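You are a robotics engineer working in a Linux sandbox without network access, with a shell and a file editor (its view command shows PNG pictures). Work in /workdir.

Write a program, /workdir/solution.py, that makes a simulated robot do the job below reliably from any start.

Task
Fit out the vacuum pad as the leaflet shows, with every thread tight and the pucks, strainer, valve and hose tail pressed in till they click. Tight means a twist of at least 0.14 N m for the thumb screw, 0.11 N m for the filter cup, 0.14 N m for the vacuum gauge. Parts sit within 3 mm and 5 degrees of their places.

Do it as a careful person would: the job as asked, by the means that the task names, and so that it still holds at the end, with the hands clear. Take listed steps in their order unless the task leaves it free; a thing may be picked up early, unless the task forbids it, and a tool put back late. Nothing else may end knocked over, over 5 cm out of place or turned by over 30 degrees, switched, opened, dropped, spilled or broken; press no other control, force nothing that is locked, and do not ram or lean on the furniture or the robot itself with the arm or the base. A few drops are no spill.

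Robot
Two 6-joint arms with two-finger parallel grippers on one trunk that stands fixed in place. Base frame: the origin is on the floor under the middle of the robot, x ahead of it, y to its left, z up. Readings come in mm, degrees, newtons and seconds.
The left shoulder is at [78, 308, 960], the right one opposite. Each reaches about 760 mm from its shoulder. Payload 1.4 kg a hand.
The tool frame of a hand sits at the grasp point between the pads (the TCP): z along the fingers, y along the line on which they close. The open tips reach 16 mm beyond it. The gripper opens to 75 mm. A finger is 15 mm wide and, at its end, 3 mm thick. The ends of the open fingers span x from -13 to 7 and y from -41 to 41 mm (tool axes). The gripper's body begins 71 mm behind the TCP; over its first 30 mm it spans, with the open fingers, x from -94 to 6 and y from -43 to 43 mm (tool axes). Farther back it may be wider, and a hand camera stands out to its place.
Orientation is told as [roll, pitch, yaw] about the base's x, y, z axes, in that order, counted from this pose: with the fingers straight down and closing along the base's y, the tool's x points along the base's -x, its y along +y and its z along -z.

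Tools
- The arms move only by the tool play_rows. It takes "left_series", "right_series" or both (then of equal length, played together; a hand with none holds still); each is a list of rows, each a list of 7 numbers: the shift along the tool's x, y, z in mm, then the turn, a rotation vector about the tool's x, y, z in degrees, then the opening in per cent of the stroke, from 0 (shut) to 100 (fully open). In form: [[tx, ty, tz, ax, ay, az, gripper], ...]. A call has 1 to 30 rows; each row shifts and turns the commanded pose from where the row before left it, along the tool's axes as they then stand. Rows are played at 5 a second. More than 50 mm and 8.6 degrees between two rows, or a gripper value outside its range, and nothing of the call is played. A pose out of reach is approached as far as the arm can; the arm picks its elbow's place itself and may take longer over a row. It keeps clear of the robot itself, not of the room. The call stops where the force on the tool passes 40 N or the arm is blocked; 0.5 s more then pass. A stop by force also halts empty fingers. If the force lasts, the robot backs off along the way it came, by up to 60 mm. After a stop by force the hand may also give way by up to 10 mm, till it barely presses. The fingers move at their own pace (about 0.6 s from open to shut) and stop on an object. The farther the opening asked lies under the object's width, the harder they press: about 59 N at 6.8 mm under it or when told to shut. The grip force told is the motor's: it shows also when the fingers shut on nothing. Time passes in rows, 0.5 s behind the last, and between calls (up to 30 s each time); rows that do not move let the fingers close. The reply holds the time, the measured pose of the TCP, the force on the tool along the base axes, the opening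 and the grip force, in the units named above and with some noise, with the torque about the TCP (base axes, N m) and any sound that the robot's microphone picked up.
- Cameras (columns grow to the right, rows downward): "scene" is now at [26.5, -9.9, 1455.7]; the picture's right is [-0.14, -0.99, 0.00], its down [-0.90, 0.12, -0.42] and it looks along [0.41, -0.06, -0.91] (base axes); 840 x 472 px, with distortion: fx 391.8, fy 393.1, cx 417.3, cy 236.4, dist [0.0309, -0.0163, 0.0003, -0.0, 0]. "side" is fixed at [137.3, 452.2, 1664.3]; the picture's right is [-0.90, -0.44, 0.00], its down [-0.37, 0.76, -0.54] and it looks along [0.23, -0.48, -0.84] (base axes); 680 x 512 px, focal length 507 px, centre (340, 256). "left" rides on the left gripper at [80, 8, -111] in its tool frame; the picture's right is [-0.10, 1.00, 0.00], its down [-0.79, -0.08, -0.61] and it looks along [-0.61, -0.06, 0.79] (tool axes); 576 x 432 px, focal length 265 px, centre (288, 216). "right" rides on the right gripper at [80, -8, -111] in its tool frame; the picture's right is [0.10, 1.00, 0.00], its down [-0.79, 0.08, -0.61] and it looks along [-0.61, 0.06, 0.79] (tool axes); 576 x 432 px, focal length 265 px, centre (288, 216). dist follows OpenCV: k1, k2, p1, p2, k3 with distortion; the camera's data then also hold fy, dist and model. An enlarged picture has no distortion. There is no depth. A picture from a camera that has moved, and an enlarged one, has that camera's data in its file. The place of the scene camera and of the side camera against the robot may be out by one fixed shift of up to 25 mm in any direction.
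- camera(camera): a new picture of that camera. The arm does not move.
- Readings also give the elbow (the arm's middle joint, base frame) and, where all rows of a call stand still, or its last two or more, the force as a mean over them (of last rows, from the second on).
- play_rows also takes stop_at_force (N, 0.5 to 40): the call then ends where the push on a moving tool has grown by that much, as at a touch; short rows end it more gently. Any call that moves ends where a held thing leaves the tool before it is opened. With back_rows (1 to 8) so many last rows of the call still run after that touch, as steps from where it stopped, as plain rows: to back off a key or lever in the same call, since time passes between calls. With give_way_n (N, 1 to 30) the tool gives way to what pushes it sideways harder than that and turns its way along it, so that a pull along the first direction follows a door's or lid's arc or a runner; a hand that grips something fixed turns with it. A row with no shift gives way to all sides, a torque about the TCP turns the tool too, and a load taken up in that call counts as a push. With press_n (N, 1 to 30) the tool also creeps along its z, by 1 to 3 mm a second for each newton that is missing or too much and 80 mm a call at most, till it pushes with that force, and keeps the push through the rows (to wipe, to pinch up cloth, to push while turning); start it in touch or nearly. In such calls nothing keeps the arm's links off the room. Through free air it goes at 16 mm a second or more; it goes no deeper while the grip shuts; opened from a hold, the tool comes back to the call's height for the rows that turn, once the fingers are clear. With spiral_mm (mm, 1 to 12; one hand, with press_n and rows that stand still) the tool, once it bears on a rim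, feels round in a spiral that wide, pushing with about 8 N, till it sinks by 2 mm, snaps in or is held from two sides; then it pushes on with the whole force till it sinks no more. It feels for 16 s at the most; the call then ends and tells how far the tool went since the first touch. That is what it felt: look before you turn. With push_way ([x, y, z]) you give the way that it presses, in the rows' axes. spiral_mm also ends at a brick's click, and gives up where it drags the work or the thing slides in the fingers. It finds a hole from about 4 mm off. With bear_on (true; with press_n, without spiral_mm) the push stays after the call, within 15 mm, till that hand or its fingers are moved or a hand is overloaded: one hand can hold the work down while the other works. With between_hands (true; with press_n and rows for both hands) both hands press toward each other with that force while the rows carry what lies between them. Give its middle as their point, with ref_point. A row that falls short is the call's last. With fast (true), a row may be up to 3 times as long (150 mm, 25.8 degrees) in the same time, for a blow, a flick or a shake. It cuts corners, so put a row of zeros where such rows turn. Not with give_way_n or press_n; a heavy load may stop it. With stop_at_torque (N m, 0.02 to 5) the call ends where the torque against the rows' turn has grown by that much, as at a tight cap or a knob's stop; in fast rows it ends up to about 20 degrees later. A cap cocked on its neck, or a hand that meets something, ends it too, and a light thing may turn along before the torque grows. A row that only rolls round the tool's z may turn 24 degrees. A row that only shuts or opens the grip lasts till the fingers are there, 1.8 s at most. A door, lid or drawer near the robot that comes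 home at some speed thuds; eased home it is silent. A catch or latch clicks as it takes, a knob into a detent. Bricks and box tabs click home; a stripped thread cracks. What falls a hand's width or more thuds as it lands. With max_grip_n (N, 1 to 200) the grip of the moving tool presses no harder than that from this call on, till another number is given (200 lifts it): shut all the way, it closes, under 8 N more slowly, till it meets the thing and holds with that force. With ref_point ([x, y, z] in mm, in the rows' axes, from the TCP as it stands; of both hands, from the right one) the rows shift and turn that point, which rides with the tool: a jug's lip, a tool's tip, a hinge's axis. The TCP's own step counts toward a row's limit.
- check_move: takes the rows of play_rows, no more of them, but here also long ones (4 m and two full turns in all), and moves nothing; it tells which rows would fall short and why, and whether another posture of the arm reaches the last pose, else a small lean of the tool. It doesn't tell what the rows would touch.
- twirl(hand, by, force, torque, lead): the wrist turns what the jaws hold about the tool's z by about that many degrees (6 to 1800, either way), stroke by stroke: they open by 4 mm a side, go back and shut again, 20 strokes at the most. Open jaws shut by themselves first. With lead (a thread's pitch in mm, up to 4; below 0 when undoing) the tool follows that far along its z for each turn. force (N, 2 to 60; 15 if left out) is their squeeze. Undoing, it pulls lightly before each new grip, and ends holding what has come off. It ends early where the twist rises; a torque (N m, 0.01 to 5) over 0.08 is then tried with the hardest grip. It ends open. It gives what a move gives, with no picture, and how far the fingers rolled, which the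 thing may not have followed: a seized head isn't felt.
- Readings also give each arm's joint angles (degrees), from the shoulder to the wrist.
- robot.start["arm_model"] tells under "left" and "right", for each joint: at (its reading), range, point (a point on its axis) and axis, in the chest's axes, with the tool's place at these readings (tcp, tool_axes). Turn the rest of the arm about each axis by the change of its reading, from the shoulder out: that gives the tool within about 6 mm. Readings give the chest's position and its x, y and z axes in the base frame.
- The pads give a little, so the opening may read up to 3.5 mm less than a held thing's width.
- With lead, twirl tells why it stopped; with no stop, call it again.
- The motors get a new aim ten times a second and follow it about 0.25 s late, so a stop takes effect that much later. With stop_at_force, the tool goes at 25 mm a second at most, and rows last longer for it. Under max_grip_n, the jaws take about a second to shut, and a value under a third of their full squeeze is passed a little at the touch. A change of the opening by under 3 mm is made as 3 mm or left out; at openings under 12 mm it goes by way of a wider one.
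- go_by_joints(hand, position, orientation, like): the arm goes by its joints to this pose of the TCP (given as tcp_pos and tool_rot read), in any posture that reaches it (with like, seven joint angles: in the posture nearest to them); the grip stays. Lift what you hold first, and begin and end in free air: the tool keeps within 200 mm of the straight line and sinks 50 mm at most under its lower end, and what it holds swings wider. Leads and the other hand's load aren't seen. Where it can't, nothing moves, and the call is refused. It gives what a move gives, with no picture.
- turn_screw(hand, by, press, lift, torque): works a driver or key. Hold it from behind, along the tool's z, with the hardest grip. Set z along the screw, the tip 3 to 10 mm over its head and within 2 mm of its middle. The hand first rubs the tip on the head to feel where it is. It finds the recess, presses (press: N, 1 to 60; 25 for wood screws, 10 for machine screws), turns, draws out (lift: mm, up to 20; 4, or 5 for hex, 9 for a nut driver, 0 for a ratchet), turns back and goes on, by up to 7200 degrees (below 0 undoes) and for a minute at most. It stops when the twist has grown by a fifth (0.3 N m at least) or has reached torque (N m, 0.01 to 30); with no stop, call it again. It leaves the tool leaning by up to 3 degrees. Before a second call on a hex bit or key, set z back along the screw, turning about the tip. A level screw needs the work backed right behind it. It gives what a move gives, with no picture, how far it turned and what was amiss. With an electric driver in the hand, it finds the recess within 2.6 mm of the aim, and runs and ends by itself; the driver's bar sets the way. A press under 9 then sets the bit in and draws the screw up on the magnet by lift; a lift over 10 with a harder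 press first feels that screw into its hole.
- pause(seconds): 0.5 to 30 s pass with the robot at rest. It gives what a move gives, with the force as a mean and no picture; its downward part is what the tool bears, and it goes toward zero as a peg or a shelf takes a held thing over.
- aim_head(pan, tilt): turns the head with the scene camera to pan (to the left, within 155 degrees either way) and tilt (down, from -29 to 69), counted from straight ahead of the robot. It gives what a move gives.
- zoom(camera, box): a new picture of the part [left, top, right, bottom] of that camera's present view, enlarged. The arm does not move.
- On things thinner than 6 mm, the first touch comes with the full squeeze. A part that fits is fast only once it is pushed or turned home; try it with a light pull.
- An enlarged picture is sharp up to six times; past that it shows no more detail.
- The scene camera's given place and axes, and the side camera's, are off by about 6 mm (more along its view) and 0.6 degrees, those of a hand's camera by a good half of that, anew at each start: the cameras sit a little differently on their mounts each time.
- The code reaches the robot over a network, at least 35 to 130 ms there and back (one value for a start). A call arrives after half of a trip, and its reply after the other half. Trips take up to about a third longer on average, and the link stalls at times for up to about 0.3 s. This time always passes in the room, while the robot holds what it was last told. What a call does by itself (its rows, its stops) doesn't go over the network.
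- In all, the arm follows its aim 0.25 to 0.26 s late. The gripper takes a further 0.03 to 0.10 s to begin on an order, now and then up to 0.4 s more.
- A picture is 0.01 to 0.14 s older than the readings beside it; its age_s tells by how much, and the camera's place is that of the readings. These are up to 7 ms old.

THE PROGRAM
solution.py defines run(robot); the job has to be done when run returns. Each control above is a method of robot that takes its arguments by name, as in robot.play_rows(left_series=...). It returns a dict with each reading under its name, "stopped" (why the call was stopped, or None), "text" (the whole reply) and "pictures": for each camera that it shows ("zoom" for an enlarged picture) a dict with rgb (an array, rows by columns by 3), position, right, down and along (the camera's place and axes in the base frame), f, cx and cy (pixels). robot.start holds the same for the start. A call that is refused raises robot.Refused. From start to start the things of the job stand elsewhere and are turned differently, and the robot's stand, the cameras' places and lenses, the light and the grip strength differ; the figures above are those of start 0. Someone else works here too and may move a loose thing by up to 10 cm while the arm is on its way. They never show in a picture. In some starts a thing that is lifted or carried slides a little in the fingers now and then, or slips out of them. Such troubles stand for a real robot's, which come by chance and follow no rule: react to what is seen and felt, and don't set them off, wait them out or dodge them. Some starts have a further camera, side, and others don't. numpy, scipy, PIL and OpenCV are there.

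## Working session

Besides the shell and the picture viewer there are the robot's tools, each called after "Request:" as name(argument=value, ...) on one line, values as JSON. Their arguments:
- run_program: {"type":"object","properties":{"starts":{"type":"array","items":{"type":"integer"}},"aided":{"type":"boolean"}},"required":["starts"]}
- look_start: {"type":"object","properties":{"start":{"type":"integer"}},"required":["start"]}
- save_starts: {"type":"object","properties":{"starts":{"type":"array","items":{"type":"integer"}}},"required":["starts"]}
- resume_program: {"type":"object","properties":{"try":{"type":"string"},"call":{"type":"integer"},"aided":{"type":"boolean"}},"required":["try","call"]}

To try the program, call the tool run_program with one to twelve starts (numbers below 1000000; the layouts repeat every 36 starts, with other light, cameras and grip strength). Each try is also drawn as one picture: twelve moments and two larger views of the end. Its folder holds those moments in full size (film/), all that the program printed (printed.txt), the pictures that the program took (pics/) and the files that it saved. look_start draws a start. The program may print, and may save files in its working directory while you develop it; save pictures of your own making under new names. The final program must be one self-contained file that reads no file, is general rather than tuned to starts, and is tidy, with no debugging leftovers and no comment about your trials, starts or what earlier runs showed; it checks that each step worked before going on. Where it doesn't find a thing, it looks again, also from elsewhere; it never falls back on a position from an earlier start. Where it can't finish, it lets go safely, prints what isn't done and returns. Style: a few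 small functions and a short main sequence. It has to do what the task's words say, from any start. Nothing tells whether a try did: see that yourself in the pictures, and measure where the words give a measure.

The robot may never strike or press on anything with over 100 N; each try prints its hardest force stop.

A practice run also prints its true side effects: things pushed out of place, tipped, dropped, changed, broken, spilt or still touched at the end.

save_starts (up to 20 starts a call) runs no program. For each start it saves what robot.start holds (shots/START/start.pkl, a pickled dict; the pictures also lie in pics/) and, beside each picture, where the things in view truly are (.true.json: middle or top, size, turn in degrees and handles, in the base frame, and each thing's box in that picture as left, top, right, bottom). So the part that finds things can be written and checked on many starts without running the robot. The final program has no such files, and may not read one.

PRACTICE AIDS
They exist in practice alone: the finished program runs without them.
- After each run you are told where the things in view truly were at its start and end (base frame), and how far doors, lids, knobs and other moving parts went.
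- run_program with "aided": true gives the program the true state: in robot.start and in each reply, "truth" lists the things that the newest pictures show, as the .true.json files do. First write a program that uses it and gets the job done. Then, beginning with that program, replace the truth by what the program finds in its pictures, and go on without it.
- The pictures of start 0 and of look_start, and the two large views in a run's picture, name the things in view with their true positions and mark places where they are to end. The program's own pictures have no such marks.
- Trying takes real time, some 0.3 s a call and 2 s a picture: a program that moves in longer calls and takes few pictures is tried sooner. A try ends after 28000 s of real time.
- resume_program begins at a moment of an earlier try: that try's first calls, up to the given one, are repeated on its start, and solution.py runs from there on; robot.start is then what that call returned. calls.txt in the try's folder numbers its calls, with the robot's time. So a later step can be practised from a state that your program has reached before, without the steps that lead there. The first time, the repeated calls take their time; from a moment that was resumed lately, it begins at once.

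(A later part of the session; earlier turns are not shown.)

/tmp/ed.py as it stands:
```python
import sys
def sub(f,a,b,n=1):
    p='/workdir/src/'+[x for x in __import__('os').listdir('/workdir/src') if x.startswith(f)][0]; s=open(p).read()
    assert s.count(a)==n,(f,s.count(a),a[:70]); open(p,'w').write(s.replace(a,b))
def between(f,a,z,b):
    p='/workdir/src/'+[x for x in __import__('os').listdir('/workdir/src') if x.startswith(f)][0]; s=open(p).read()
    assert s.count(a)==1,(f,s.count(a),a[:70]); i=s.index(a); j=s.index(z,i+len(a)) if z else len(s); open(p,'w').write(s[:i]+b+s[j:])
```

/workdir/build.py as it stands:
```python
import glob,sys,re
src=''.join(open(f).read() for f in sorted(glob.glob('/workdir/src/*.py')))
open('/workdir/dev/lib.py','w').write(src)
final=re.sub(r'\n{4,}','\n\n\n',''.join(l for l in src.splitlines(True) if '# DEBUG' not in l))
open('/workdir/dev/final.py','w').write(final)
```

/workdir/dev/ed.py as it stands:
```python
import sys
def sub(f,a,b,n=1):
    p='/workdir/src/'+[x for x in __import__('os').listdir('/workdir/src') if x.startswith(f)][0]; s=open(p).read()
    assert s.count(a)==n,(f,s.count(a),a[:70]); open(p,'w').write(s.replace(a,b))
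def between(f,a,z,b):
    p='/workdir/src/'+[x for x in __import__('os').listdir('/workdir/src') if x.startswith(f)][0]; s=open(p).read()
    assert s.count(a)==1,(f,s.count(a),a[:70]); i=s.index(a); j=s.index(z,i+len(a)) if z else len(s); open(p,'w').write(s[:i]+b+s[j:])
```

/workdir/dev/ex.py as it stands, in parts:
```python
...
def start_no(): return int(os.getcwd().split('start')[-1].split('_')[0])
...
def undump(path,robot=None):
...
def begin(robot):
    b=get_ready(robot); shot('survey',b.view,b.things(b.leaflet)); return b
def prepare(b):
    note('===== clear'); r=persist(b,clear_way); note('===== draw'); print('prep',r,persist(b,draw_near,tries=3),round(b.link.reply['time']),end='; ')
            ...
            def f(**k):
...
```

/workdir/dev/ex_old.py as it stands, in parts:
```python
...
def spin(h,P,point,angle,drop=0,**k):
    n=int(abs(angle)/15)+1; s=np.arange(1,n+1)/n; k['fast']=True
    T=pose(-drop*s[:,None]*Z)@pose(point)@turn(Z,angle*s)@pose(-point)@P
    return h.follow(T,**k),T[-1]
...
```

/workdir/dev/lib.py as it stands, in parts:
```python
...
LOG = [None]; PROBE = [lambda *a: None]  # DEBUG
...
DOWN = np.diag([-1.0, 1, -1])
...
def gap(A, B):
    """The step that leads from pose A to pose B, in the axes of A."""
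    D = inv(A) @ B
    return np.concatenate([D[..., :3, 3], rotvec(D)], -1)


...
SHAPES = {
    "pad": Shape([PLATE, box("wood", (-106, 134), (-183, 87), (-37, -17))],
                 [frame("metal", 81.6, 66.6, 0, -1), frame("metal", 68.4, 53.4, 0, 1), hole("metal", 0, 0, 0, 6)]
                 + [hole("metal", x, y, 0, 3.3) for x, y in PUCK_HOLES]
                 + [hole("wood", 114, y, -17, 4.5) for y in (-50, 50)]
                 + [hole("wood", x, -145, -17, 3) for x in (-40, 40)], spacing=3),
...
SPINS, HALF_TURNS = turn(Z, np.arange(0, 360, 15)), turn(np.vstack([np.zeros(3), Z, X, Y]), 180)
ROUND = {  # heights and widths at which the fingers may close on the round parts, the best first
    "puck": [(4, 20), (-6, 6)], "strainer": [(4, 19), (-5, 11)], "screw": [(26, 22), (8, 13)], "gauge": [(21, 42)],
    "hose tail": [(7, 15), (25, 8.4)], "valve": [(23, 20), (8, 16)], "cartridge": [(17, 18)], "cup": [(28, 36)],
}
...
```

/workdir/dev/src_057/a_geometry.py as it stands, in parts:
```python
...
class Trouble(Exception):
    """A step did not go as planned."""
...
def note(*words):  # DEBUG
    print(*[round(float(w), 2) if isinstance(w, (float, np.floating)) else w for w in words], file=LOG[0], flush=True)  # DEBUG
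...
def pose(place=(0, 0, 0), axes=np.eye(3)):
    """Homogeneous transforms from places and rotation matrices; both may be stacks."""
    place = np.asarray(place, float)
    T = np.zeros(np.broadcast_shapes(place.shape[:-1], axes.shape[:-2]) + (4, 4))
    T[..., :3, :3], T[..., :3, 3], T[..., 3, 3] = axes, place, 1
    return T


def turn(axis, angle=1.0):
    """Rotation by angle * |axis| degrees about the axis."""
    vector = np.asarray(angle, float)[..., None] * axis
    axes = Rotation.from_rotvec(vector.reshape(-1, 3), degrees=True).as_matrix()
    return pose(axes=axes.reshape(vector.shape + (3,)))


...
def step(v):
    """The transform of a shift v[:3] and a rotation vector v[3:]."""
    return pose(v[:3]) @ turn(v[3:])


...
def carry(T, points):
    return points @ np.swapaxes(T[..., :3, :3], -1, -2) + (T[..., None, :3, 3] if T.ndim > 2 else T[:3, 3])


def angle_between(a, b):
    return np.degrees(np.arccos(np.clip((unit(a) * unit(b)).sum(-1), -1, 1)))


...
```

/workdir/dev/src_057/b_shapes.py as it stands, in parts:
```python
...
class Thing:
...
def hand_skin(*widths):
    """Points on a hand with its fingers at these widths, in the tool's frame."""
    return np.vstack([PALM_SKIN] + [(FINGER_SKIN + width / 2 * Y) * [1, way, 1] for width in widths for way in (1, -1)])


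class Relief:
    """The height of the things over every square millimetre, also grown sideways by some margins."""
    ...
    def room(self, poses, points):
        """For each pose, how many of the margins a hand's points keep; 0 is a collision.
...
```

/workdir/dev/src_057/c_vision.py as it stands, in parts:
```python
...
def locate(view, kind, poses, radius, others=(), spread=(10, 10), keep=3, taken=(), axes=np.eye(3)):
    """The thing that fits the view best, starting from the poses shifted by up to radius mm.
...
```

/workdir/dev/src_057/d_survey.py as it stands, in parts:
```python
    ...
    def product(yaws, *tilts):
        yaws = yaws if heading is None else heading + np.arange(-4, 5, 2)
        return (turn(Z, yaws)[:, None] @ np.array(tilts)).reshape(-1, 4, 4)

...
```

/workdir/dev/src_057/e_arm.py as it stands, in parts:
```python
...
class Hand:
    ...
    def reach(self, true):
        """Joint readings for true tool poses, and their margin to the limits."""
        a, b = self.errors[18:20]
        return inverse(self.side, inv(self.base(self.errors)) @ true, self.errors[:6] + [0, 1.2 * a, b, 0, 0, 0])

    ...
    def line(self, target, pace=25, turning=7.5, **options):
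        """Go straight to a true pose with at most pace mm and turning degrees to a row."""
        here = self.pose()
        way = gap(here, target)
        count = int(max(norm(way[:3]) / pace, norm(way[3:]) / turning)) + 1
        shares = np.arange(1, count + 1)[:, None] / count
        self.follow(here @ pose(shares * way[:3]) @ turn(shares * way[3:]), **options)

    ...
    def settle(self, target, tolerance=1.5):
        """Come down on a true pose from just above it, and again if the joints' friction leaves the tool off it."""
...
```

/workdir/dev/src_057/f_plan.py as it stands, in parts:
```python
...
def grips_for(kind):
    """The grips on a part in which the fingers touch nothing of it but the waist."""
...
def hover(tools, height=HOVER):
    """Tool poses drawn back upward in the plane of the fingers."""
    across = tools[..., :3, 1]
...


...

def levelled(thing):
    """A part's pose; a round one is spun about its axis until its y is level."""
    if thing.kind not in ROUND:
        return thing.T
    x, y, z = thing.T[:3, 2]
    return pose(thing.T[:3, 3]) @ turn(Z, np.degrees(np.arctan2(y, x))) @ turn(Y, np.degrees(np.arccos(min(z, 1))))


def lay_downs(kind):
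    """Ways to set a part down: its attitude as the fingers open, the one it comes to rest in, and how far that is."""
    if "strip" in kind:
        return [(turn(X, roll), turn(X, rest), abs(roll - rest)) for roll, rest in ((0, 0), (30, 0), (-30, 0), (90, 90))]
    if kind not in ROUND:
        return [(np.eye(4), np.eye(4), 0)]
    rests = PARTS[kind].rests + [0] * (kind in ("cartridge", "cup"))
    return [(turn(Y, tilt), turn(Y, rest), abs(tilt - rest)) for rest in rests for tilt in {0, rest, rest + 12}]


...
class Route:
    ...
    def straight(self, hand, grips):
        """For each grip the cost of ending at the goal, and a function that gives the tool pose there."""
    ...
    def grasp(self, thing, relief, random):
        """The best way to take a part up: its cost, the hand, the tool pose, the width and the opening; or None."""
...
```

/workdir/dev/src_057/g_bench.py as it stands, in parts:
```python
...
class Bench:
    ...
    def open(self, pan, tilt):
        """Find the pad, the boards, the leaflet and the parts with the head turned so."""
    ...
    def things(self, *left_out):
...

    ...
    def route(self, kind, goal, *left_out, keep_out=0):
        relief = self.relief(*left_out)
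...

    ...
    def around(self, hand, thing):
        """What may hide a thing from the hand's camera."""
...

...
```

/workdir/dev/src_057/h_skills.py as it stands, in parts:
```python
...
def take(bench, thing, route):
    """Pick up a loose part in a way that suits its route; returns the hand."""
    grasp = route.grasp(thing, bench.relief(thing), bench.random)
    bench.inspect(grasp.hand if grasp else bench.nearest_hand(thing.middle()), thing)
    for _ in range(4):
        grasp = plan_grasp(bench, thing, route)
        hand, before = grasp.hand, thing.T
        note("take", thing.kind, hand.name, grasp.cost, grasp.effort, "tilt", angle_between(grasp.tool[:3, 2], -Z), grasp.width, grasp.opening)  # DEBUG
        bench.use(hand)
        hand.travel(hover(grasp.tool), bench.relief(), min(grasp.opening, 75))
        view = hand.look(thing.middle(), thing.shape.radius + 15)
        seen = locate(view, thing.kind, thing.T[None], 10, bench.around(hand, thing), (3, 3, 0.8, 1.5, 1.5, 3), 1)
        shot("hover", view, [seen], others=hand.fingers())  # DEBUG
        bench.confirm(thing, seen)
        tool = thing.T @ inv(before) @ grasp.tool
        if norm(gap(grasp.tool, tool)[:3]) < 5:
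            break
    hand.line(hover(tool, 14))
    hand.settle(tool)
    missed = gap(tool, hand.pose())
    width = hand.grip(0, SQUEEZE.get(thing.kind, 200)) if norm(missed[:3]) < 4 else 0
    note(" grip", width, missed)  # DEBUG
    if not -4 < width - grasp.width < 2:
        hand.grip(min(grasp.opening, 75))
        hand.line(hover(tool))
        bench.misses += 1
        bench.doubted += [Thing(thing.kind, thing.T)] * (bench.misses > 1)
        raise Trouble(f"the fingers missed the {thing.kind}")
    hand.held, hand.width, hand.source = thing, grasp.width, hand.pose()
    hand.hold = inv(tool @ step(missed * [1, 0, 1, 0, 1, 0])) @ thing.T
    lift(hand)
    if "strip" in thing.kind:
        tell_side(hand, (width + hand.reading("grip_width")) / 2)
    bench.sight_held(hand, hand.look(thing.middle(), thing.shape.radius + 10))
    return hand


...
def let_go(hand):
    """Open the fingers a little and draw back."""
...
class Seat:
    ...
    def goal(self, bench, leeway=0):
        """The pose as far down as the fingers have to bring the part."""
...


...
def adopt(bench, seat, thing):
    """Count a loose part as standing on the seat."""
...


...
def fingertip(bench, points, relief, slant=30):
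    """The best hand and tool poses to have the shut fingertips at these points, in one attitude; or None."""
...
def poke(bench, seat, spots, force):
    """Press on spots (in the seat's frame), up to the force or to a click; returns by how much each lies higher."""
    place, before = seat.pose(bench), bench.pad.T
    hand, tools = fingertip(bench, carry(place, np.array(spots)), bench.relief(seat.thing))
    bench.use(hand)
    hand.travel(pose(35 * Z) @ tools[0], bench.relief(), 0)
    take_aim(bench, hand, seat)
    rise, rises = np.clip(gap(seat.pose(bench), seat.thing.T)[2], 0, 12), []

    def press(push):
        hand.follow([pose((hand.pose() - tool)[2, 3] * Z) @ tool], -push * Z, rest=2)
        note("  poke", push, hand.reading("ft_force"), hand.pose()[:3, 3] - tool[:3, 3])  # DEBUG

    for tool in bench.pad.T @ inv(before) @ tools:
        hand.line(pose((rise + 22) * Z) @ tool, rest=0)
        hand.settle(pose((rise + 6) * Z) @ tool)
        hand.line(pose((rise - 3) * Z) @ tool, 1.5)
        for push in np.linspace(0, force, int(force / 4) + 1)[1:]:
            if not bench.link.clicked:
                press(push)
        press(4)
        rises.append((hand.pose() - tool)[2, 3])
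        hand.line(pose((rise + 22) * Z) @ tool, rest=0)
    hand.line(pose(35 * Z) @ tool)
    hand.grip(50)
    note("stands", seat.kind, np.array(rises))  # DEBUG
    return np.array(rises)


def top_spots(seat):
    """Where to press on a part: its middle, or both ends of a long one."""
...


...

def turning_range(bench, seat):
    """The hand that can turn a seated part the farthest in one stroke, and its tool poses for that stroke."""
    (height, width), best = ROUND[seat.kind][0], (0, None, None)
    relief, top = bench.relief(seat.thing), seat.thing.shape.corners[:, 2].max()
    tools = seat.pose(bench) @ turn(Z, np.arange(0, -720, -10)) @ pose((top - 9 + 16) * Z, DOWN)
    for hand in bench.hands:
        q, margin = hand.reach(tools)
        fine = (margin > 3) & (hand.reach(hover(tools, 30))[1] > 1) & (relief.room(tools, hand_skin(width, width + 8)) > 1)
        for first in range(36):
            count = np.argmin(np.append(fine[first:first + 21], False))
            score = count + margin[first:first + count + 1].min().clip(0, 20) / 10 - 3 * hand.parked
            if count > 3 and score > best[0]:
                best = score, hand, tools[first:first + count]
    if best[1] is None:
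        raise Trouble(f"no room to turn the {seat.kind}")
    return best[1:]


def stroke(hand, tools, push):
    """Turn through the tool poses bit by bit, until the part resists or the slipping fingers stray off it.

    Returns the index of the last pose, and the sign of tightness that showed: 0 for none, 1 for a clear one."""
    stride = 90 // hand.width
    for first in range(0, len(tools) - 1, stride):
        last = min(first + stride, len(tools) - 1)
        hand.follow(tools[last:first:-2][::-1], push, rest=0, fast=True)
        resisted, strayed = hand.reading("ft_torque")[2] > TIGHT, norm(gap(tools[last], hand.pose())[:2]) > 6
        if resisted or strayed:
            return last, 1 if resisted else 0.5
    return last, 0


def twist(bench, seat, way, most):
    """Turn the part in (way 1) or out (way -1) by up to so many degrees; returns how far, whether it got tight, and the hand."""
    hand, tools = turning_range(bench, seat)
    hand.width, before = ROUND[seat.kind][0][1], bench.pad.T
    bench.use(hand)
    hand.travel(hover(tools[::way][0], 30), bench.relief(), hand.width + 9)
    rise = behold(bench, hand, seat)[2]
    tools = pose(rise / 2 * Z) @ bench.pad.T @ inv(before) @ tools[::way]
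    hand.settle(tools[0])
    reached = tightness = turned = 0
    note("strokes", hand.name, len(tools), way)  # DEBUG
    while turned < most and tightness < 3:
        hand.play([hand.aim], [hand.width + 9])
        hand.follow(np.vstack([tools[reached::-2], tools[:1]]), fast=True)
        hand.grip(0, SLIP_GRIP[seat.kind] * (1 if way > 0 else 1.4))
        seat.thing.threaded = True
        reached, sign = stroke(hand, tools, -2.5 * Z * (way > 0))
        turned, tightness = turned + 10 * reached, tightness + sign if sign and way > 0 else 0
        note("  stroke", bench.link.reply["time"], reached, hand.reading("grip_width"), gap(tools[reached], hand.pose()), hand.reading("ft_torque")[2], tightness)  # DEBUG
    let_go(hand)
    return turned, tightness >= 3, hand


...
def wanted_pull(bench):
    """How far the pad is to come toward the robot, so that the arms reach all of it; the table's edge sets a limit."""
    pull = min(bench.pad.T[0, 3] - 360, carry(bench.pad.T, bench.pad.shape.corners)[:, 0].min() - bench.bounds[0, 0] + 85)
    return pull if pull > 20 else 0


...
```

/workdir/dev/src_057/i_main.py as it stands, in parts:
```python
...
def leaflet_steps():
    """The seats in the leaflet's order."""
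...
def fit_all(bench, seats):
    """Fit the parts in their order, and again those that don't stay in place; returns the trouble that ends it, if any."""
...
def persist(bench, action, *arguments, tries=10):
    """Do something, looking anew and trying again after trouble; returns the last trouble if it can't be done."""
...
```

```bash
cd /workdir/dev; cat > p_g.py <<'EOF'
from ed import *
sub('h_','''    hand, tools = fingertip(bench, carry(place, np.array(spots)), bench.relief(seat.thing))
''','''    relief = Relief(bench.things(seat.thing) + [Thing(seat.kind, place)], bench.table)
    hand, tools = fingertip(bench, carry(place, np.array(spots)), relief)
''')
between('f_','def levelled(thing):','def lay_downs','''def squared(thing):
    """A part's pose as level fingers will have it; they roll a strip onto its nearest face."""
    roll = np.degrees(np.arctan2(*thing.T[2, 1:3]))
    return thing.T @ turn(X, (45 - (roll + 45) % 90) * ("strip" in thing.kind))


def levelled(thing):
    """The same, and a round part is spun about its axis until its y is level."""
    if thing.kind not in ROUND:
        return squared(thing)
    x, y, z = thing.T[:3, 2]
    return pose(thing.T[:3, 3]) @ turn(Z, np.degrees(np.arctan2(y, x))) @ turn(Y, np.degrees(np.arccos(min(z, 1))))


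''')
sub('h_','hand, before = grasp.hand, thing.T\n','hand, before = grasp.hand, squared(thing)\n')
sub('h_','''        seen = locate(view, thing.kind, thing.T[None], 10, bench.around(hand, thing), (3, 3, 0.8, 1.5, 1.5, 3), 1)
''','''        poses = thing.T @ turn(X, [0, 16, -16] if norm(gap(thing.T, before)) > 10 else [0])
        seen = locate(view, thing.kind, poses, 10, bench.around(hand, thing), (3, 3, 0.8, 1.5, 1.5, 3), 1)
''')
sub('h_','''        tool = thing.T @ inv(before) @ grasp.tool
        if norm(gap(grasp.tool, tool)[:3]) < 5:''','''        tool = squared(thing) @ inv(before) @ grasp.tool
        if (abs(gap(grasp.tool, tool)).reshape(2, 3) ** 2).sum(1) @ [1, 0.1] < 25:''')
sub('h_','''        if (abs(gap(grasp.tool, tool)).reshape(2, 3) ** 2).sum(1) @ [1, 0.1] < 25:''','''        if norm(gap(grasp.tool, tool) / [1, 1, 1, 4, 4, 4]) < 5:''')
sub('h_','''step(missed * [1, 0, 1, 0, 1, 0])) @ thing.T''','''step(missed * [1, 0, 1, 0, 1, 0])) @ squared(thing)''')
between('h_','def turning_range(bench, seat):','def stroke','''def turning_range(bench, seat):
    """The hand that can turn a seated part the farthest in one stroke, and its tool poses for that stroke.

    Where an upright hand does not reach well, it leans."""
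    width, best = ROUND[seat.kind][0][1], (-np.inf, None, None)
    relief, top = bench.relief(seat.thing), seat.thing.shape.corners[:, 2].max()
    for hand, lean in itertools.product(bench.hands, (0, 15, 28)):
        tools = seat.pose(bench) @ turn(Z, np.arange(0, -720, -10)) @ pose((top - 4) * Z) @ turn(Y, -lean) @ pose(11 * Z, DOWN)
        margin = hand.reach(tools)[1]
        fine = (margin > 3) & (hand.reach(hover(tools, 30))[1] > 1) & (relief.room(tools, hand_skin(width, width + 8)) > 1)
        for first in range(36):
            count = np.argmin(np.append(fine[first:first + 21], False))
            score = min(count, 6 + count / 2) + margin[first:first + count + 1].min().clip(0, 20) / 15 - 2 * hand.parked - lean / 3
            if count > 3 and score > best[0]:
                best = score, hand, tools[first:first + count]
    if best[1] is None:
        raise Trouble(f"there is no room to turn the {seat.kind}")
    return best[1:]


''')
sub('h_','norm(gap(tools[last], hand.pose())[:2]) > 6','norm((hand.pose() - tools[last])[:2, 3]) > 6')
sub('h_','''    pull = min(bench.pad.T[0, 3] - 360, carry(bench.pad.T, bench.pad.shape.corners)[:, 0].min() - bench.bounds[0, 0] + 85)
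''','''    pull = max(bench.pad.T[0, 3] - 360, carry(bench.pad.T, bench.pad.shape.holes[-2:])[:, 0].max() - 410)
    pull = min(pull, carry(bench.pad.T, bench.pad.shape.corners)[:, 0].min() - bench.bounds[0, 0] + 85)
''')
sub('h_','''    """How far the pad is to come toward the robot, so that the arms reach all of it; the table's edge sets a limit."""''',
'''    """How far the pad is to come toward the robot for the arms to reach its plate and screws; the table's edge sets a limit."""''')
sub('h_','note("strokes", hand.name, len(tools), way)','note("strokes", hand.name, len(tools), way, "tilt", angle_between(tools[0][:3, 2], -Z))')
EOF
python3 p_g.py; cd /workdir; python3 build.py; cd dev; cat > /tmp/far.py <<'EOF'
import sys; sys.path.insert(0,'/workdir/dev')
from ex import *
LOG[0]=open('/dev/null','w')
print(SHAPES['pad'].holes[-2:])
for origin,yaw in ((358,14),86),((285,14),86),((362,100),86),((362,-100),86),((375,175),0),((375,-60),0),((463,-59),-94),((380,0),180):
    b=undump('ck/p5.pkl')
    for h in b.hands: h.setbacks=[]; h.held=None; h.parked=False
    b.loose=[]; b.boards=[]; b.pad.T=pose([*origin,b.pad.T[2,3]])@turn(Z,yaw); out=[]
    for seat in leaflet_steps():
        r=b.route(seat.kind,seat.goal(b)); g=grips_for(seat.kind)
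        c=min((r.straight(h,g)[0]+g.cost).min() for h in b.hands); out.append('%.0f'%c)
        t=Thing(seat.kind,seat.pose(b)); b.loose.append(t); adopt(b,seat,t)
        if seat.fasten is screw_home:
            try: h,tools=turning_range(b,seat); out[-1]+='(%s%d@%.0f)'%(h.name[0],len(tools),angle_between(tools[0][:3,2],-Z))
            except Trouble: out[-1]+='tNONE'
        elif seat.fasten is not rest_home:
            spots=top_spots(seat)
            if seat.fasten is bed_home: spots=np.insert(spots,1,(0,-20,-1.5),0)
            try: h,tools=fingertip(b,carry(seat.pose(b),np.array(spots)),b.relief()); out[-1]+='p%.0f'%angle_between(tools[0][:3,2],-Z)
            except Trouble: out[-1]+='pNONE'
    print(origin,yaw,' '.join(out),flush=True)
EOF
OMP_NUM_THREADS=1 python3 /tmp/far.py
```

```text
[[ -40. -145.  -17.]
 [  40. -145.  -17.]]
(358, 14) 86 2 1(l21@15) 2(r13@15) 1p0 1p10 1p0 1p0 1p0 1p0 2p0 1p0 1p0 0p0 1p10 1(l21@15) 1(l10@0) 1p10 1p10
(285, 14) 86 2 1(l21@0) 1(r21@0) 1p0 1p0 1p0 1p0 1p0 1p0 1p0 1p0 1p0 0p0 1p10 1(l21@0) 0(l10@0) 1p0 0p0
(362, 100) 86 2 1(l21@0) 1(l21@15) 1p0 1p0 1p0 1p0 1p0 1p0 1p0 1p0 1p0 0p0 1p10 1(l21@0) 0(l12@0) 1p0 0p0
(362, -100) 86 2 1(r18@15) 1(r21@15) 1p0 1p0 1p0 1p0 1p0 1p0 1p10 1p0 1p0 0p0 1p10 1(r21@0) 1(r15@15) 1p10 1p14
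(375, 175) 0 2 0(l21@0) 0(l21@0) 1p0 1p0 1p0 1p0 1p0 1p0 1p0 1p0 1p0 0p10 0p0 0(l21@0) 0(l19@0) 1p0 0p10
(375, -60) 0 2 0(r21@0) 0(r21@0) 1p10 1p0 1p0 1p0 1p0 1p10 1p0 2p10 1p0 2p10 0p0 0(r21@0) 0(r20@0) 1p0 0p0
(463, -59) -94 2 0(r21@0) 0(l21@0) 2p10 1p0 3p10 2p10 2p10 4p14 2p10 2p10 2p14 0p10 1p0 0(l21@0) 0(l18@0) 1p0 0p0
(380, 0) 180 2 0(l21@0) 0(l21@0) 1p0 1p10 1p0 1p0 1p10 1p0 1p0 1p0 2p10 0p0 0p0 0(l21@0) 1(l7@0) 1p0 0p0
```

```bash
cd /workdir; cat >> dev/ex.py <<'EOF'
def wedge(b,seat,roll):
    thing=seat.thing; b.fitted.remove(thing); b.loose.append(thing)
    try:
        hand=take(b,thing,b.route(seat.kind,seat.goal(b),thing))
        place=seat.pose(b); spin=min(HALF_TURNS,key=lambda S:norm(gap(place@S,thing.T)[3:]))
        at=lambda z: place@pose([0,-0.5*np.sign(roll),z])@turn(X,roll)@spin@inv(hand.hold)
        hand.line(at(25),10,4); hand.settle(at(8)); hand.line(at(3),1.5,push=-3*Z,rest=2); let_go(hand)
    finally:
        if thing in b.loose: b.loose.remove(thing)
        b.fitted.append(thing); thing.T=seat.pose(b)
def sab(b,seats,label,f,*a):
    note('===== sabotage',label); t=b.link.reply['time']
    try: f(b,*a)
    except Trouble as e: print('sab failed',e,end='; '); note('sab failed',e); b.upset=True
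    persist(b,stand_back,tries=2); r=fit_all(b,seats); print(label,'->',r,round(b.link.reply['time']-t))
EOF
cat > solution.py <<'EOF'
import sys; sys.path.insert(0,'/workdir/dev')
from ex import *
@safe
def run(robot):
    if start_no()!=25: return lib.run(robot)
    b=begin(robot); prepare(b); seats=leaflet_steps()
    print(fit_all(b,seats[:12]))
    for k,roll in (9,-33),(8,33),(10,36),(9,40):
        sab(b,seats[:12],'wedge %d %d'%(k,roll),wedge,seats[k],roll)
    print(fit_all(b,seats)); persist(b,stand_back,tries=3)
EOF
cp -r src dev/src_058
```

```text
(no output)
```

Request:
run_program(starts=[24,25,28,29])

```text
start 24: the program ran to its end; ended at 3189 s after 2315 calls; force stops 0; side effects: none; picture: runs/058_start24/film.png
truly, at the start (base frame, mm): vacuum pad middle [406.0, 28.0, 758.0], turned -4.0 degrees; long seal strip middle [460.0, 380.0, 764.0], turned -90.0 degrees; long seal strip middle [460.0, 336.0, 764.0], turned -90.0 degrees; short seal strip middle [460.0, 292.0, 764.0], turned -90.0 degrees; short seal strip middle [408.0, 242.0, 764.0], turned 74.0 degrees; wooden fence middle [460.0, 200.0, 770.0], turned 0.0 degrees; manifold block middle [478.0, -416.0, 769.0], turned 95.0 degrees; filter cartridge middle [475.0, -247.0, 770.0], turned 37.0 degrees; thumb screw middle [320.0, -300.0, 767.0], turned -90.0 degrees; thumb screw middle [327.0, -407.0, 748.0], turned -5.0 degrees; bronze strainer middle [320.0, -245.0, 758.0], turned -90.0 degrees; support puck middle [399.0, 419.0, 748.0], turned 30.0 degrees; support puck middle [285.0, 440.0, 748.0], turned 164.0 degrees; support puck middle [320.0, 265.0, 757.0], turned -90.0 degrees; support puck middle [282.0, 254.0, 747.0], turned -83.0 degrees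; filter cup middle [472.0, -190.0, 778.0], turned -90.0 degrees
truly, at the end (base frame, mm): vacuum pad middle [337.0, 28.0, 758.0], turned -4.0 degrees; long seal strip middle [228.0, 21.0, 779.0], turned 176.0 degrees; long seal strip middle [348.0, 13.0, 779.0], turned 176.0 degrees; short seal strip middle [292.0, 93.0, 779.0], turned -94.0 degrees; short seal strip middle [283.0, -58.0, 779.0], turned 86.0 degrees; wooden fence middle [296.0, 131.0, 772.0], turned -4.0 degrees; manifold block middle [398.0, 9.0, 780.0], turned -4.0 degrees; filter cartridge middle [395.0, -19.0, 802.0], turned 63.0 degrees; thumb screw middle [436.0, 47.0, 775.0], turned -118.0 degrees; thumb screw middle [430.0, -33.0, 775.0], turned 61.0 degrees; bronze strainer middle [288.0, 17.0, 777.0], turned 101.0 degrees; support puck middle [264.0, 57.0, 777.0], turned -167.0 degrees; support puck middle [318.0, 53.0, 777.0], turned 100.0 degrees; support puck middle [259.0, -19.0, 777.0], turned -93.0 degrees; support puck middle [312.0, -23.0, 777.0], turned 171.0 degrees; filter cup middle [395.0, -19.0, 804.0], turned -64.0 degrees
Trying again, as the left arm is at its limit
Trying again, as the right arm is at its limit
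refused go_by_joints it found no way there; nothing moved
Trying again, as go_by_joints was refused: it found no way there; nothing moved
Trying again, as the left arm is at its limit
Trying again, as the puck had to be shoved
Trying again, as the puck had to be shoved
Trying again, as the short strip does not go down
Trying again, as the short strip does not go into the groove
Trying again, as the short strip does not go into the groove
cpu 397

start 25: the program ran to its end; ended at 3494 s after 2773 calls; force stops 0; side effects: none; picture: runs/058_start25/film.png
truly, at the start (base frame, mm): vacuum pad middle [516.0, -50.0, 758.0], turned -91.0 degrees; long seal strip middle [560.0, 330.0, 764.0], turned -90.0 degrees; long seal strip middle [560.0, 286.0, 764.0], turned -90.0 degrees; short seal strip middle [560.0, 242.0, 764.0], turned -90.0 degrees; short seal strip middle [560.0, 198.0, 764.0], turned -90.0 degrees; wooden fence middle [560.0, 150.0, 770.0], turned 0.0 degrees; manifold block middle [560.0, -361.0, 778.0], turned -90.0 degrees; filter cartridge middle [518.0, -240.0, 770.0], turned -90.0 degrees; thumb screw middle [527.0, -472.0, 748.0], turned -59.0 degrees; thumb screw middle [404.0, -449.0, 748.0], turned 35.0 degrees; bronze strainer middle [420.0, -295.0, 758.0], turned -90.0 degrees; support puck middle [427.0, 394.0, 748.0], turned 116.0 degrees; support puck middle [352.0, 351.0, 748.0], turned -79.0 degrees; support puck middle [420.0, 215.0, 757.0], turned -90.0 degrees; support puck middle [381.0, 113.0, 748.0], turned 92.0 degrees; filter cup middle [573.0, -276.0, 778.0], turned 123.0 degrees
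truly, at the end (base frame, mm): vacuum pad middle [409.0, -49.0, 758.0], turned -91.0 degrees; long seal strip middle [397.0, 60.0, 779.0], turned -91.0 degrees; long seal strip middle [395.0, -60.0, 779.0], turned 89.0 degrees; short seal strip middle [471.0, -1.0, 779.0], turned 179.0 degrees; short seal strip middle [321.0, 2.0, 779.0], turned 179.0 degrees; wooden fence middle [510.0, -3.0, 772.0], turned -91.0 degrees; manifold block middle [393.0, -110.0, 780.0], turned -91.0 degrees; filter cartridge middle [365.0, -109.0, 802.0], turned -60.0 degrees; thumb screw middle [433.0, -146.0, 775.0], turned -156.0 degrees; thumb screw middle [353.0, -145.0, 775.0], turned 78.0 degrees; bronze strainer middle [396.0, -1.0, 777.0], turned -47.0 degrees; support puck middle [433.0, -28.0, 777.0], turned 85.0 degrees; support puck middle [357.0, -27.0, 777.0], turned 63.0 degrees; support puck middle [358.0, 27.0, 777.0], turned -105.0 degrees; support puck middle [434.0, 26.0, 777.0], turned 107.0 degrees; filter cup middle [365.0, -109.0, 804.0], turned 133.0 degrees
prep None None 144; Trying again, as the screw had to be shoved
None
Trying again, as the long strip does not go into the groove
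Trying again, as the long strip does not go into the groove
Trying again, as the long strip does not go into the groove
wedge 9 -33 -> None 612
sab failed the left arm is at its limit; Trying again, as the pad is not where it was
wedge 8 33 -> None 214
wedge 10 36 -> None 190
sab failed the right arm is at its limit; wedge 9 40 -> None 265
None
cpu 465

start 28: the program ran to its end; ended at 2803 s after 2087 calls; force stops 0; side effects: none; picture: runs/058_start28/film.png
truly, at the start (base frame, mm): vacuum pad middle [530.0, -40.0, 758.0], turned -90.0 degrees; long seal strip middle [560.0, 330.0, 764.0], turned -90.0 degrees; long seal strip middle [560.0, 286.0, 764.0], turned -90.0 degrees; short seal strip middle [560.0, 242.0, 764.0], turned -90.0 degrees; short seal strip middle [560.0, 198.0, 764.0], turned -90.0 degrees; wooden fence middle [560.0, 150.0, 770.0], turned 0.0 degrees; manifold block middle [657.0, -378.0, 778.0], turned -6.0 degrees; filter cartridge middle [520.0, -278.0, 770.0], turned 18.0 degrees; thumb screw middle [554.0, -470.0, 748.0], turned -55.0 degrees; thumb screw middle [375.0, -464.0, 748.0], turned 176.0 degrees; bronze strainer middle [420.0, -295.0, 758.0], turned -90.0 degrees; support puck middle [514.0, 403.0, 748.0], turned 29.0 degrees; support puck middle [415.0, 390.0, 748.0], turned 176.0 degrees; support puck middle [420.0, 215.0, 757.0], turned -90.0 degrees; support puck middle [404.0, 121.0, 757.0], turned 75.0 degrees; filter cup middle [572.0, -240.0, 778.0], turned -90.0 degrees
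truly, at the end (base frame, mm): vacuum pad middle [408.0, -39.0, 758.0], turned -90.0 degrees; long seal strip middle [392.0, -73.0, 781.0], turned 180.0 degrees; long seal strip middle [393.0, 70.0, 779.0], turned -90.0 degrees; short seal strip middle [176.0, 51.0, 52.0], turned 52.0 degrees; short seal strip middle [430.0, 283.0, 764.0], turned 138.0 degrees; wooden fence middle [508.0, 10.0, 772.0], turned -90.0 degrees; manifold block middle [395.0, -101.0, 780.0], turned -90.0 degrees; filter cartridge middle [367.0, -100.0, 802.0], turned -117.0 degrees; thumb screw middle [435.0, -136.0, 775.0], turned 71.0 degrees; thumb screw middle [355.0, -136.0, 775.0], turned 124.0 degrees; bronze strainer middle [394.0, 9.0, 777.0], turned -30.0 degrees; support puck middle [356.0, -18.0, 777.0], turned 150.0 degrees; support puck middle [356.0, 36.0, 777.0], turned -33.0 degrees; support puck middle [432.0, 36.0, 777.0], turned -135.0 degrees; support puck middle [432.0, -18.0, 777.0], turned -118.0 degrees; filter cup middle [367.0, -100.0, 804.0], turned -89.0 degrees
Trying again, as the manifold had to be shoved
Trying again, as the screw is not where it was
Trying again, as the fingers missed the screw
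Trying again, as the manifold is not where it was
Trying again, as the long strip is not where it was
Trying again, as the long strip is not where it was
Trying again, as the long strip is not where it was
Trying again, as no long strip is to be seen
Trying again, as the long strip is not where it was
Trying again, as no long strip is to be seen
Trying again, as there is no way to take the long strip
Trying again, as no long strip is to be seen
Trying again, as there is no way to take the long strip
Trying again, as no long strip is to be seen
Not done, because no long strip is to be seen: long strip, short strip, short strip
cpu 573

start 29: the program ran to its end; ended at 3464 s after 2534 calls; force stops 0; side effects: none; picture: runs/058_start29/film.png
truly, at the start (base frame, mm): vacuum pad middle [424.0, -27.0, 758.0], turned -90.0 degrees; long seal strip middle [470.0, 334.0, 764.0], turned -91.0 degrees; long seal strip middle [469.0, 290.0, 764.0], turned -91.0 degrees; short seal strip middle [468.0, 246.0, 764.0], turned -91.0 degrees; short seal strip middle [467.0, 202.0, 764.0], turned -91.0 degrees; wooden fence middle [466.0, 154.0, 770.0], turned -1.0 degrees; manifold block middle [453.0, -382.0, 778.0], turned -4.0 degrees; filter cartridge middle [297.0, -188.0, 752.0], turned -123.0 degrees; thumb screw middle [320.0, -350.0, 767.0], turned -90.0 degrees; thumb screw middle [319.0, -460.0, 748.0], turned -7.0 degrees; bronze strainer middle [320.0, -295.0, 758.0], turned -90.0 degrees; support puck middle [337.0, 418.0, 748.0], turned -84.0 degrees; support puck middle [329.0, 272.0, 757.0], turned -91.0 degrees; support puck middle [280.0, 343.0, 748.0], turned 157.0 degrees; support puck middle [327.0, 172.0, 757.0], turned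 -91.0 degrees; filter cup middle [472.0, -240.0, 778.0], turned -90.0 degrees
truly, at the end (base frame, mm): vacuum pad middle [379.0, -27.0, 758.0], turned -90.0 degrees; long seal strip middle [365.0, 80.0, 779.0], turned -90.0 degrees; long seal strip middle [357.0, 271.0, 764.0], turned -30.0 degrees; short seal strip middle [439.0, 20.0, 779.0], turned 180.0 degrees; short seal strip middle [289.0, 21.0, 779.0], turned 180.0 degrees; wooden fence middle [479.0, 20.0, 772.0], turned -91.0 degrees; manifold block middle [365.0, -89.0, 780.0], turned -90.0 degrees; filter cartridge middle [337.0, -88.0, 802.0], turned -89.0 degrees; thumb screw middle [404.0, -124.0, 775.0], turned -41.0 degrees; thumb screw middle [324.0, -124.0, 775.0], turned -54.0 degrees; bronze strainer middle [365.0, 21.0, 777.0], turned 48.0 degrees; support puck middle [403.0, 48.0, 777.0], turned -158.0 degrees; support puck middle [403.0, -6.0, 777.0], turned -76.0 degrees; support puck middle [327.0, -6.0, 777.0], turned 22.0 degrees; support puck middle [327.0, 48.0, 777.0], turned 103.0 degrees; filter cup middle [337.0, -88.0, 804.0], turned -59.0 degrees
Trying again, as the screw is not where it was
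Trying again, as the gauge had to be shoved
Trying again, as the gauge had to be shoved
Trying again, as the gauge had to be shoved
Trying again, as the long strip is not where it was
Trying again, as the long strip is not where it was
Trying again, as the long strip is not where it was
Trying again, as no long strip is to be seen
Trying again, as the long strip does not go into the groove
Trying again, as the long strip does not go into the groove
Trying again, as the long strip does not go into the groove
Trying again, as the long strip does not go into the groove
Trying again, as the long strip does not go into the groove
Trying again, as the long strip does not go into the groove
Not done, because the long strip does not go into the groove: long strip
cpu 512
```

```bash
cd /workdir; for s in 24 25 28 29; do echo "== $s"; grep -E "TROUBLE|STOPPED|SHORT|ASTRAY|stands.*strip|review|sabot|strokes" runs/058_start$s/log.txt | cut -c1-170; done
```

```text
== 24
SHORT ["left hand out of reach, approached as far as the arm can: row 10 (row 10: the arm would meet the robot's body; short by 5.0 mm and 0.0 degrees)"] 16 ['run', 'pers
TROUBLE the left arm is at its limit 152.8
SHORT ["left hand out of reach, approached as far as the arm can: row 1 (row 1: the arm would meet the robot's body; short by 14.0 mm and 3.0 degrees)"] 4 ['persist', 'st
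SHORT ["right hand out of reach, approached as far as the arm can: row 4 (row 4: the arm would meet the robot's body; short by 5.0 mm and 0.0 degrees)"] 7 ['run', 'persis
TROUBLE the right arm is at its limit 181.2
SHORT ["right hand out of reach, approached as far as the arm can: row 1 (row 1: the arm would meet the robot's body; short by 6.0 mm and 1.0 degrees)"] 3 ['persist', 'st
SHORT ["right hand out of reach, approached as far as the arm can: row 1 (row 1: the arm would meet the robot's body; short by 8.0 mm and 0.0 degrees)"] 23 ['persist', 's
ASTRAY [[ 66.2  40.6  90.3  60.4  81.5 -23.4]
TROUBLE go_by_joints was refused: it found no way there; nothing moved 186.0
strokes left 21 1 tilt 0.64
strokes right 21 1 tilt 0.26
SHORT ["left hand out of reach, approached as far as the arm can: row 1 (row 1: the arm would meet the robot's body; short by 7.0 mm and 1.0 degrees)"] 3 ['fit_part', 'cl
TROUBLE the left arm is at its limit 901.8
SHORT ["left hand out of reach, approached as far as the arm can: row 1 (row 1: the arm can't take that pose from this posture; short by 0.0 mm and 4.0 degrees)"] 1 ['fit
TROUBLE the puck had to be shoved 968.4
TROUBLE the puck had to be shoved 1025.7
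stands long strip [1.9 0.9 2. ]
stands long strip [ 0.9 -0.4  0.7]
stands short strip [2.3 0.9 2.3]
stands short strip [ 1.4 -0.1  1.1]
===== review 1595.3
stands short strip [ 3.1  0.8 12.4]
stands short strip [ 4.2  0.8 13.3]
stands short strip [2.  0.6 2.2]
===== review 1800.0
strokes right 21 1 tilt 0.39
strokes right 17 1 tilt 14.87
===== review 2455.8
stands short strip [5.5 0.6 5.1]
stands short strip [4.8 0.1 4.7]
TROUBLE the short strip does not go down 2656.7
TROUBLE the short strip does not go into the groove 2822.0
TROUBLE the short strip does not go into the groove 3016.6
stands short strip [1.7 0.1 1.4]
===== review 3150.2
== 25
strokes right 21 1 tilt 0.08
TROUBLE the screw had to be shoved 400.1
strokes right 21 1 tilt 0.28
stands long strip [ 1.2 -0.1  1.1]
stands long strip [ 0.7 -0.4  0.9]
stands short strip [ 0.2 -0.7  0.3]
stands short strip [1.6 0.6 2.1]
===== review 1312.0
stands long strip [2.3 0.6 1.9]
===== sabotage wedge 9 -33
===== review 1407.9
TROUBLE the long strip does not go into the groove 1533.5
TROUBLE the long strip does not go into the groove 1683.0
TROUBLE the long strip does not go into the groove 1818.9
stands long strip [1.3 0.3 2. ]
===== review 1956.9
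===== sabotage wedge 8 33
SHORT ['left hand out of reach, approached as far as the arm can: row 9 (row 9: joint 4 at its end (1 is at the shoulder); short by 3.0 mm and 4.0 degrees)'] 10 ['run', '
SHORT ['left hand out of reach, approached as far as the arm can: row 1 (row 1: joint 4 at its end (1 is at the shoulder); short by 4.0 mm and 0.0 degrees)'] 3 ['persist'
SHORT ['left hand out of reach, approached as far as the arm can: row 1 (row 1: joint 4 at its end (1 is at the shoulder); short by 11.0 mm and 0.0 degrees)'] 14 ['persis
ASTRAY [[ 42.5  67.9  41.2  84.6 109.8  38.4]
===== review 2022.1
TROUBLE the pad is not where it was 2036.2
stands long strip [2.3 0.5 1.7]
===== review 2176.2
===== sabotage wedge 10 36
===== review 2240.6
stands short strip [ 0.8 -0.4  0.4]
===== review 2366.5
===== sabotage wedge 9 40
SHORT ['right hand out of reach, approached as far as the arm can: row 8 (row 8: joint 4 at its end (1 is at the shoulder); short by 3.0 mm and 4.0 degrees)'] 12 ['run', 
SHORT ['right hand out of reach, approached as far as the arm can: row 2 (row 2: joint 4 at its end (1 is at the shoulder); short by 6.0 mm and 0.0 degrees)'] 4 ['persist
===== review 2420.3
stands long strip [1.9 0.3 1.6]
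stands long strip [1.8 0.2 1.2]
===== review 2626.2
strokes right 21 1 tilt 0.29
strokes right 19 1 tilt 0.2
===== review 3208.1
stands long strip [2.3 0.8 2.1]
===== review 3455.1
== 28
TROUBLE the manifold had to be shoved 195.2
TROUBLE the screw is not where it was 298.1
strokes right 21 1 tilt 0.14
TROUBLE the fingers missed the screw 619.6
strokes right 21 1 tilt 0.6
stands long strip [1.4 0.3 1. ]
stands long strip [ 0.6 -0.5  0.4]
stands short strip [-0.1 -0.7  0.1]
stands short strip [2.1 0.5 2.1]
===== review 1557.9
stands long strip [1.3 0.  1.1]
strokes right 21 1 tilt 0.31
strokes right 18 1 tilt 0.27
TROUBLE the manifold is not where it was 2159.8
===== review 2249.3
TROUBLE the long strip is not where it was 2368.1
TROUBLE the long strip is not where it was 2394.4
TROUBLE the long strip is not where it was 2421.9
TROUBLE no long strip is to be seen 2499.4
TROUBLE the long strip is not where it was 2522.2
TROUBLE no long strip is to be seen 2591.6
TROUBLE there is no way to take the long strip 2614.3
TROUBLE no long strip is to be seen 2693.6
TROUBLE there is no way to take the long strip 2715.9
TROUBLE no long strip is to be seen 2794.6
== 29
strokes right 21 1 tilt 0.1
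TROUBLE the screw is not where it was 436.3
strokes right 21 1 tilt 0.27
stands long strip [2.7 1.1 2.3]
stands long strip [1.4 0.4 1.2]
stands short strip [1.1 0.2 1.5]
stands short strip [2.5 0.7 2.1]
===== review 1451.4
stands long strip [3.  1.3 2.4]
stands short strip [ 1.  -0.1  1.2]
strokes right 21 1 tilt 0.06
TROUBLE the gauge had to be shoved 1882.2
TROUBLE the gauge had to be shoved 1924.4
TROUBLE the gauge had to be shoved 1963.0
strokes right 19 1 tilt 0.21
===== review 2342.4
stands short strip [1.  0.2 1.1]
TROUBLE the long strip is not where it was 2451.0
TROUBLE the long strip is not where it was 2479.7
TROUBLE the long strip is not where it was 2508.1
TROUBLE no long strip is to be seen 2592.2
TROUBLE the long strip does not go into the groove 2731.8
TROUBLE the long strip does not go into the groove 2887.1
TROUBLE the long strip does not go into the groove 3028.4
TROUBLE the long strip does not go into the groove 3148.1
TROUBLE the long strip does not go into the groove 3271.3
TROUBLE the long strip does not go into the groove 3443.2
```

```bash
cd /workdir; for s in 28 29; do echo "== $s"; awk '/===== 12 fence/,0' runs/058_start$s/log.txt | grep -E "=====|#|TROUBLE|measure|arrive|strokes" | cut -c1-90 | head -75 | tr '\n' '|' | sed 's/  */ /g'; echo; done; cat sh.py
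```

```text
== 28
===== 12 fence 1624.0| #92 inspect| #93 hover|arrive fence 4.33 tilt 19.86| #94 aim| #95 aim|measure fence 0.77 [ 2.4 -2.8 0.9 0.3 -0.3 0.3]| #96 measure|===== 13 cartridge 1708.3| #97 inspect| #98 hover|arrive cartridge 0.36 tilt 0.11| #99 aim| #100 aim|measure cartridge 0.8 [ 0.2 -0.7 -0.1 -0.4 -0.1 0. ]| #101 measure|===== 14 cup 1774.6| #102 inspect| #103 hover|arrive cup 0.37 tilt 0.09| #104 aim| #105 aim|measure cup 0.63 [ 0.4 -0.4 5.6 0.2 -0. 0. ]| #106 measure|measure cup 0.64 [ 0.3 -0.5 5.8 0.2 -0. -0. ]| #107 measure|strokes right 21 1 tilt 0.31|measure cup 0.64 [ 0.6 -0.3 1.3 0.3 -0.3 0. ]| #108 measure|===== 15 gauge 1916.3| #109 inspect| #110 hover|arrive gauge 3.79 tilt 29.73| #111 aim| #112 aim|measure gauge 0.65 [-0.1 0. 3.9 -0. -0.1 -0. ]| #113 measure|measure gauge 0.63 [ 0.1 -0.5 3.6 -0.5 0. 0. ]| #114 measure|strokes right 18 1 tilt 0.27|measure gauge 0.61 [ 0.3 -0.2 0.3 -0.3 -0.1 -0. ]| #115 measure|===== 16 hose tail 2074.3| #116 inspect| #117 hover|arrive hose tail 0.38 tilt 0.32| #118 aim| #119 aim|measure hose tail 0.65 [-0.5 -0.3 1.2 0.3 -0. -0. ]| #120 measure|===== 17 valve 2134.1| #121 inspect| #122 hover|arrive valve 0.51 tilt 0.17| #123 aim| #124 lost work|TROUBLE the manifold is not where it was 2159.8| #125 survey| #126 inspect| #127 hover|arrive valve 0.76 tilt 9.7| #128 aim| #129 aim|measure valve 0.77 [-0.6 -0.2 1.4 0.1 0.3 0. ]| #130 measure|===== review 2249.3|measure long strip 0.81 [-0.6 0.2 0.6 0.5 -0.4 0.2]| #131 measure|measure long strip 0.23 [ 3.7 3.2 -0.5 -0.2 0. 0.6]| #132 measure|measure long strip 0.27 [ -1.6 4.1 1.5 -21. 0. 0.1]| #133 measure|measure short strip 0.31 [-1.5 4.5 0.3 -0. -0.2 0.7]| #134 measure|measure short strip 0.34 [ 3.7 4.9 0.3 -0.1 -0.1 -0.3]|
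== 29
===== 12 fence 1554.8| #81 inspect| #82 hover|arrive fence 2.48 tilt 9.86| #83 aim| #84 aim|measure fence 0.84 [ 2.1 -0.1 0.3 -0.2 -0.7 0.1]| #85 measure|===== 13 cartridge 1639.1| #86 inspect| #87 hover|arrive cartridge 0.39 tilt 0.29| #88 aim| #89 aim|measure cartridge 0.78 [-0.4 0.2 2. -0.3 -0.4 0. ]| #90 measure|===== 14 cup 1701.9| #91 inspect| #92 hover|arrive cup 0.66 tilt 10.13| #93 aim| #94 aim|measure cup 0.69 [ 0.5 0.2 3.3 -0.2 0.3 -0. ]| #95 measure|measure cup 0.67 [ 0.4 -0.4 5.9 -0.2 0.1 0. ]| #96 measure|strokes right 21 1 tilt 0.06|measure cup 0.66 [ 0.5 -0.3 1.5 -0.1 -0. 0. ]| #97 measure|===== 15 gauge 1849.9| #98 inspect|TROUBLE the gauge had to be shoved 1882.2| #99 survey| #100 inspect|TROUBLE the gauge had to be shoved 1924.4| #101 survey| #102 inspect|TROUBLE the gauge had to be shoved 1963.0| #103 survey| #104 inspect| #105 hover| #106 inspect| #107 hover|arrive gauge 1.68 tilt 19.87| #108 aim| #109 aim|measure gauge 0.67 [-0.5 -0.5 4.1 -0.2 0.8 0. ]| #110 measure|measure gauge 0.64 [ 0.5 -0.4 3.4 -0.4 0. 0. ]| #111 measure|strokes right 19 1 tilt 0.21|measure gauge 0.61 [ 0.3 -0.5 0.7 -0.4 -0. -0. ]| #112 measure|===== 16 hose tail 2177.4| #113 inspect| #114 hover| #115 inspect| #116 hover|arrive hose tail 7.37 tilt 39.83| #117 aim| #118 aim|measure hose tail 0.73 [-0.1 -0.1 5.1 0. -0.1 -0. ]| #119 measure|===== 17 valve 2285.4| #120 inspect| #121 hover|arrive valve 0.52 tilt 0.52| #122 aim| #123 aim|measure valve 0.78 [-0.6 0.3 3.1 0.5 0.2 -0. ]| #124 measure|===== review 2342.4|measure long strip 0.59 [ 0.2 -0. 0.5 0.6 -0.2 0.2]| #125 measure|measure long strip 0.59 [ 0.2 -0.1 0.4 0.6 -0.2 0.2]|
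import sys,glob,cv2,numpy as np
sys.path.insert(0,'/workdir/dev')
from ex import *
# sh.py size run: n n nc run: n ...  (nc: crop on the last thing)
size=int(sys.argv[1]); ims=[]; lab=[]
for a in sys.argv[2:]:
    if a.endswith(':'): run=sorted(glob.glob(f'/workdir/runs/*{a[:-1]}'))[-1]; continue
    f=glob.glob(run+'/sh/%03d_*.jpg'%int(a.rstrip('c')))[0]
    if a.endswith('c'):
        v,th,o,_=load_shot(f[:-3]+'pkl'); im=overlay(v,th,o,crop=(th[-1].middle(),th[-1].shape.radius+8),up=size)
    else:
        im=cv2.imread(f)[...,::-1]; k=size/max(im.shape[:2]); im=cv2.resize(im,None,fx=k,fy=k,interpolation=cv2.INTER_AREA)
    ims.append(im); lab.append(run.split('start')[-1]+'/'+os.path.basename(f)[:-4])
sheet(ims,max(1,1900//size),labels=lab)
```

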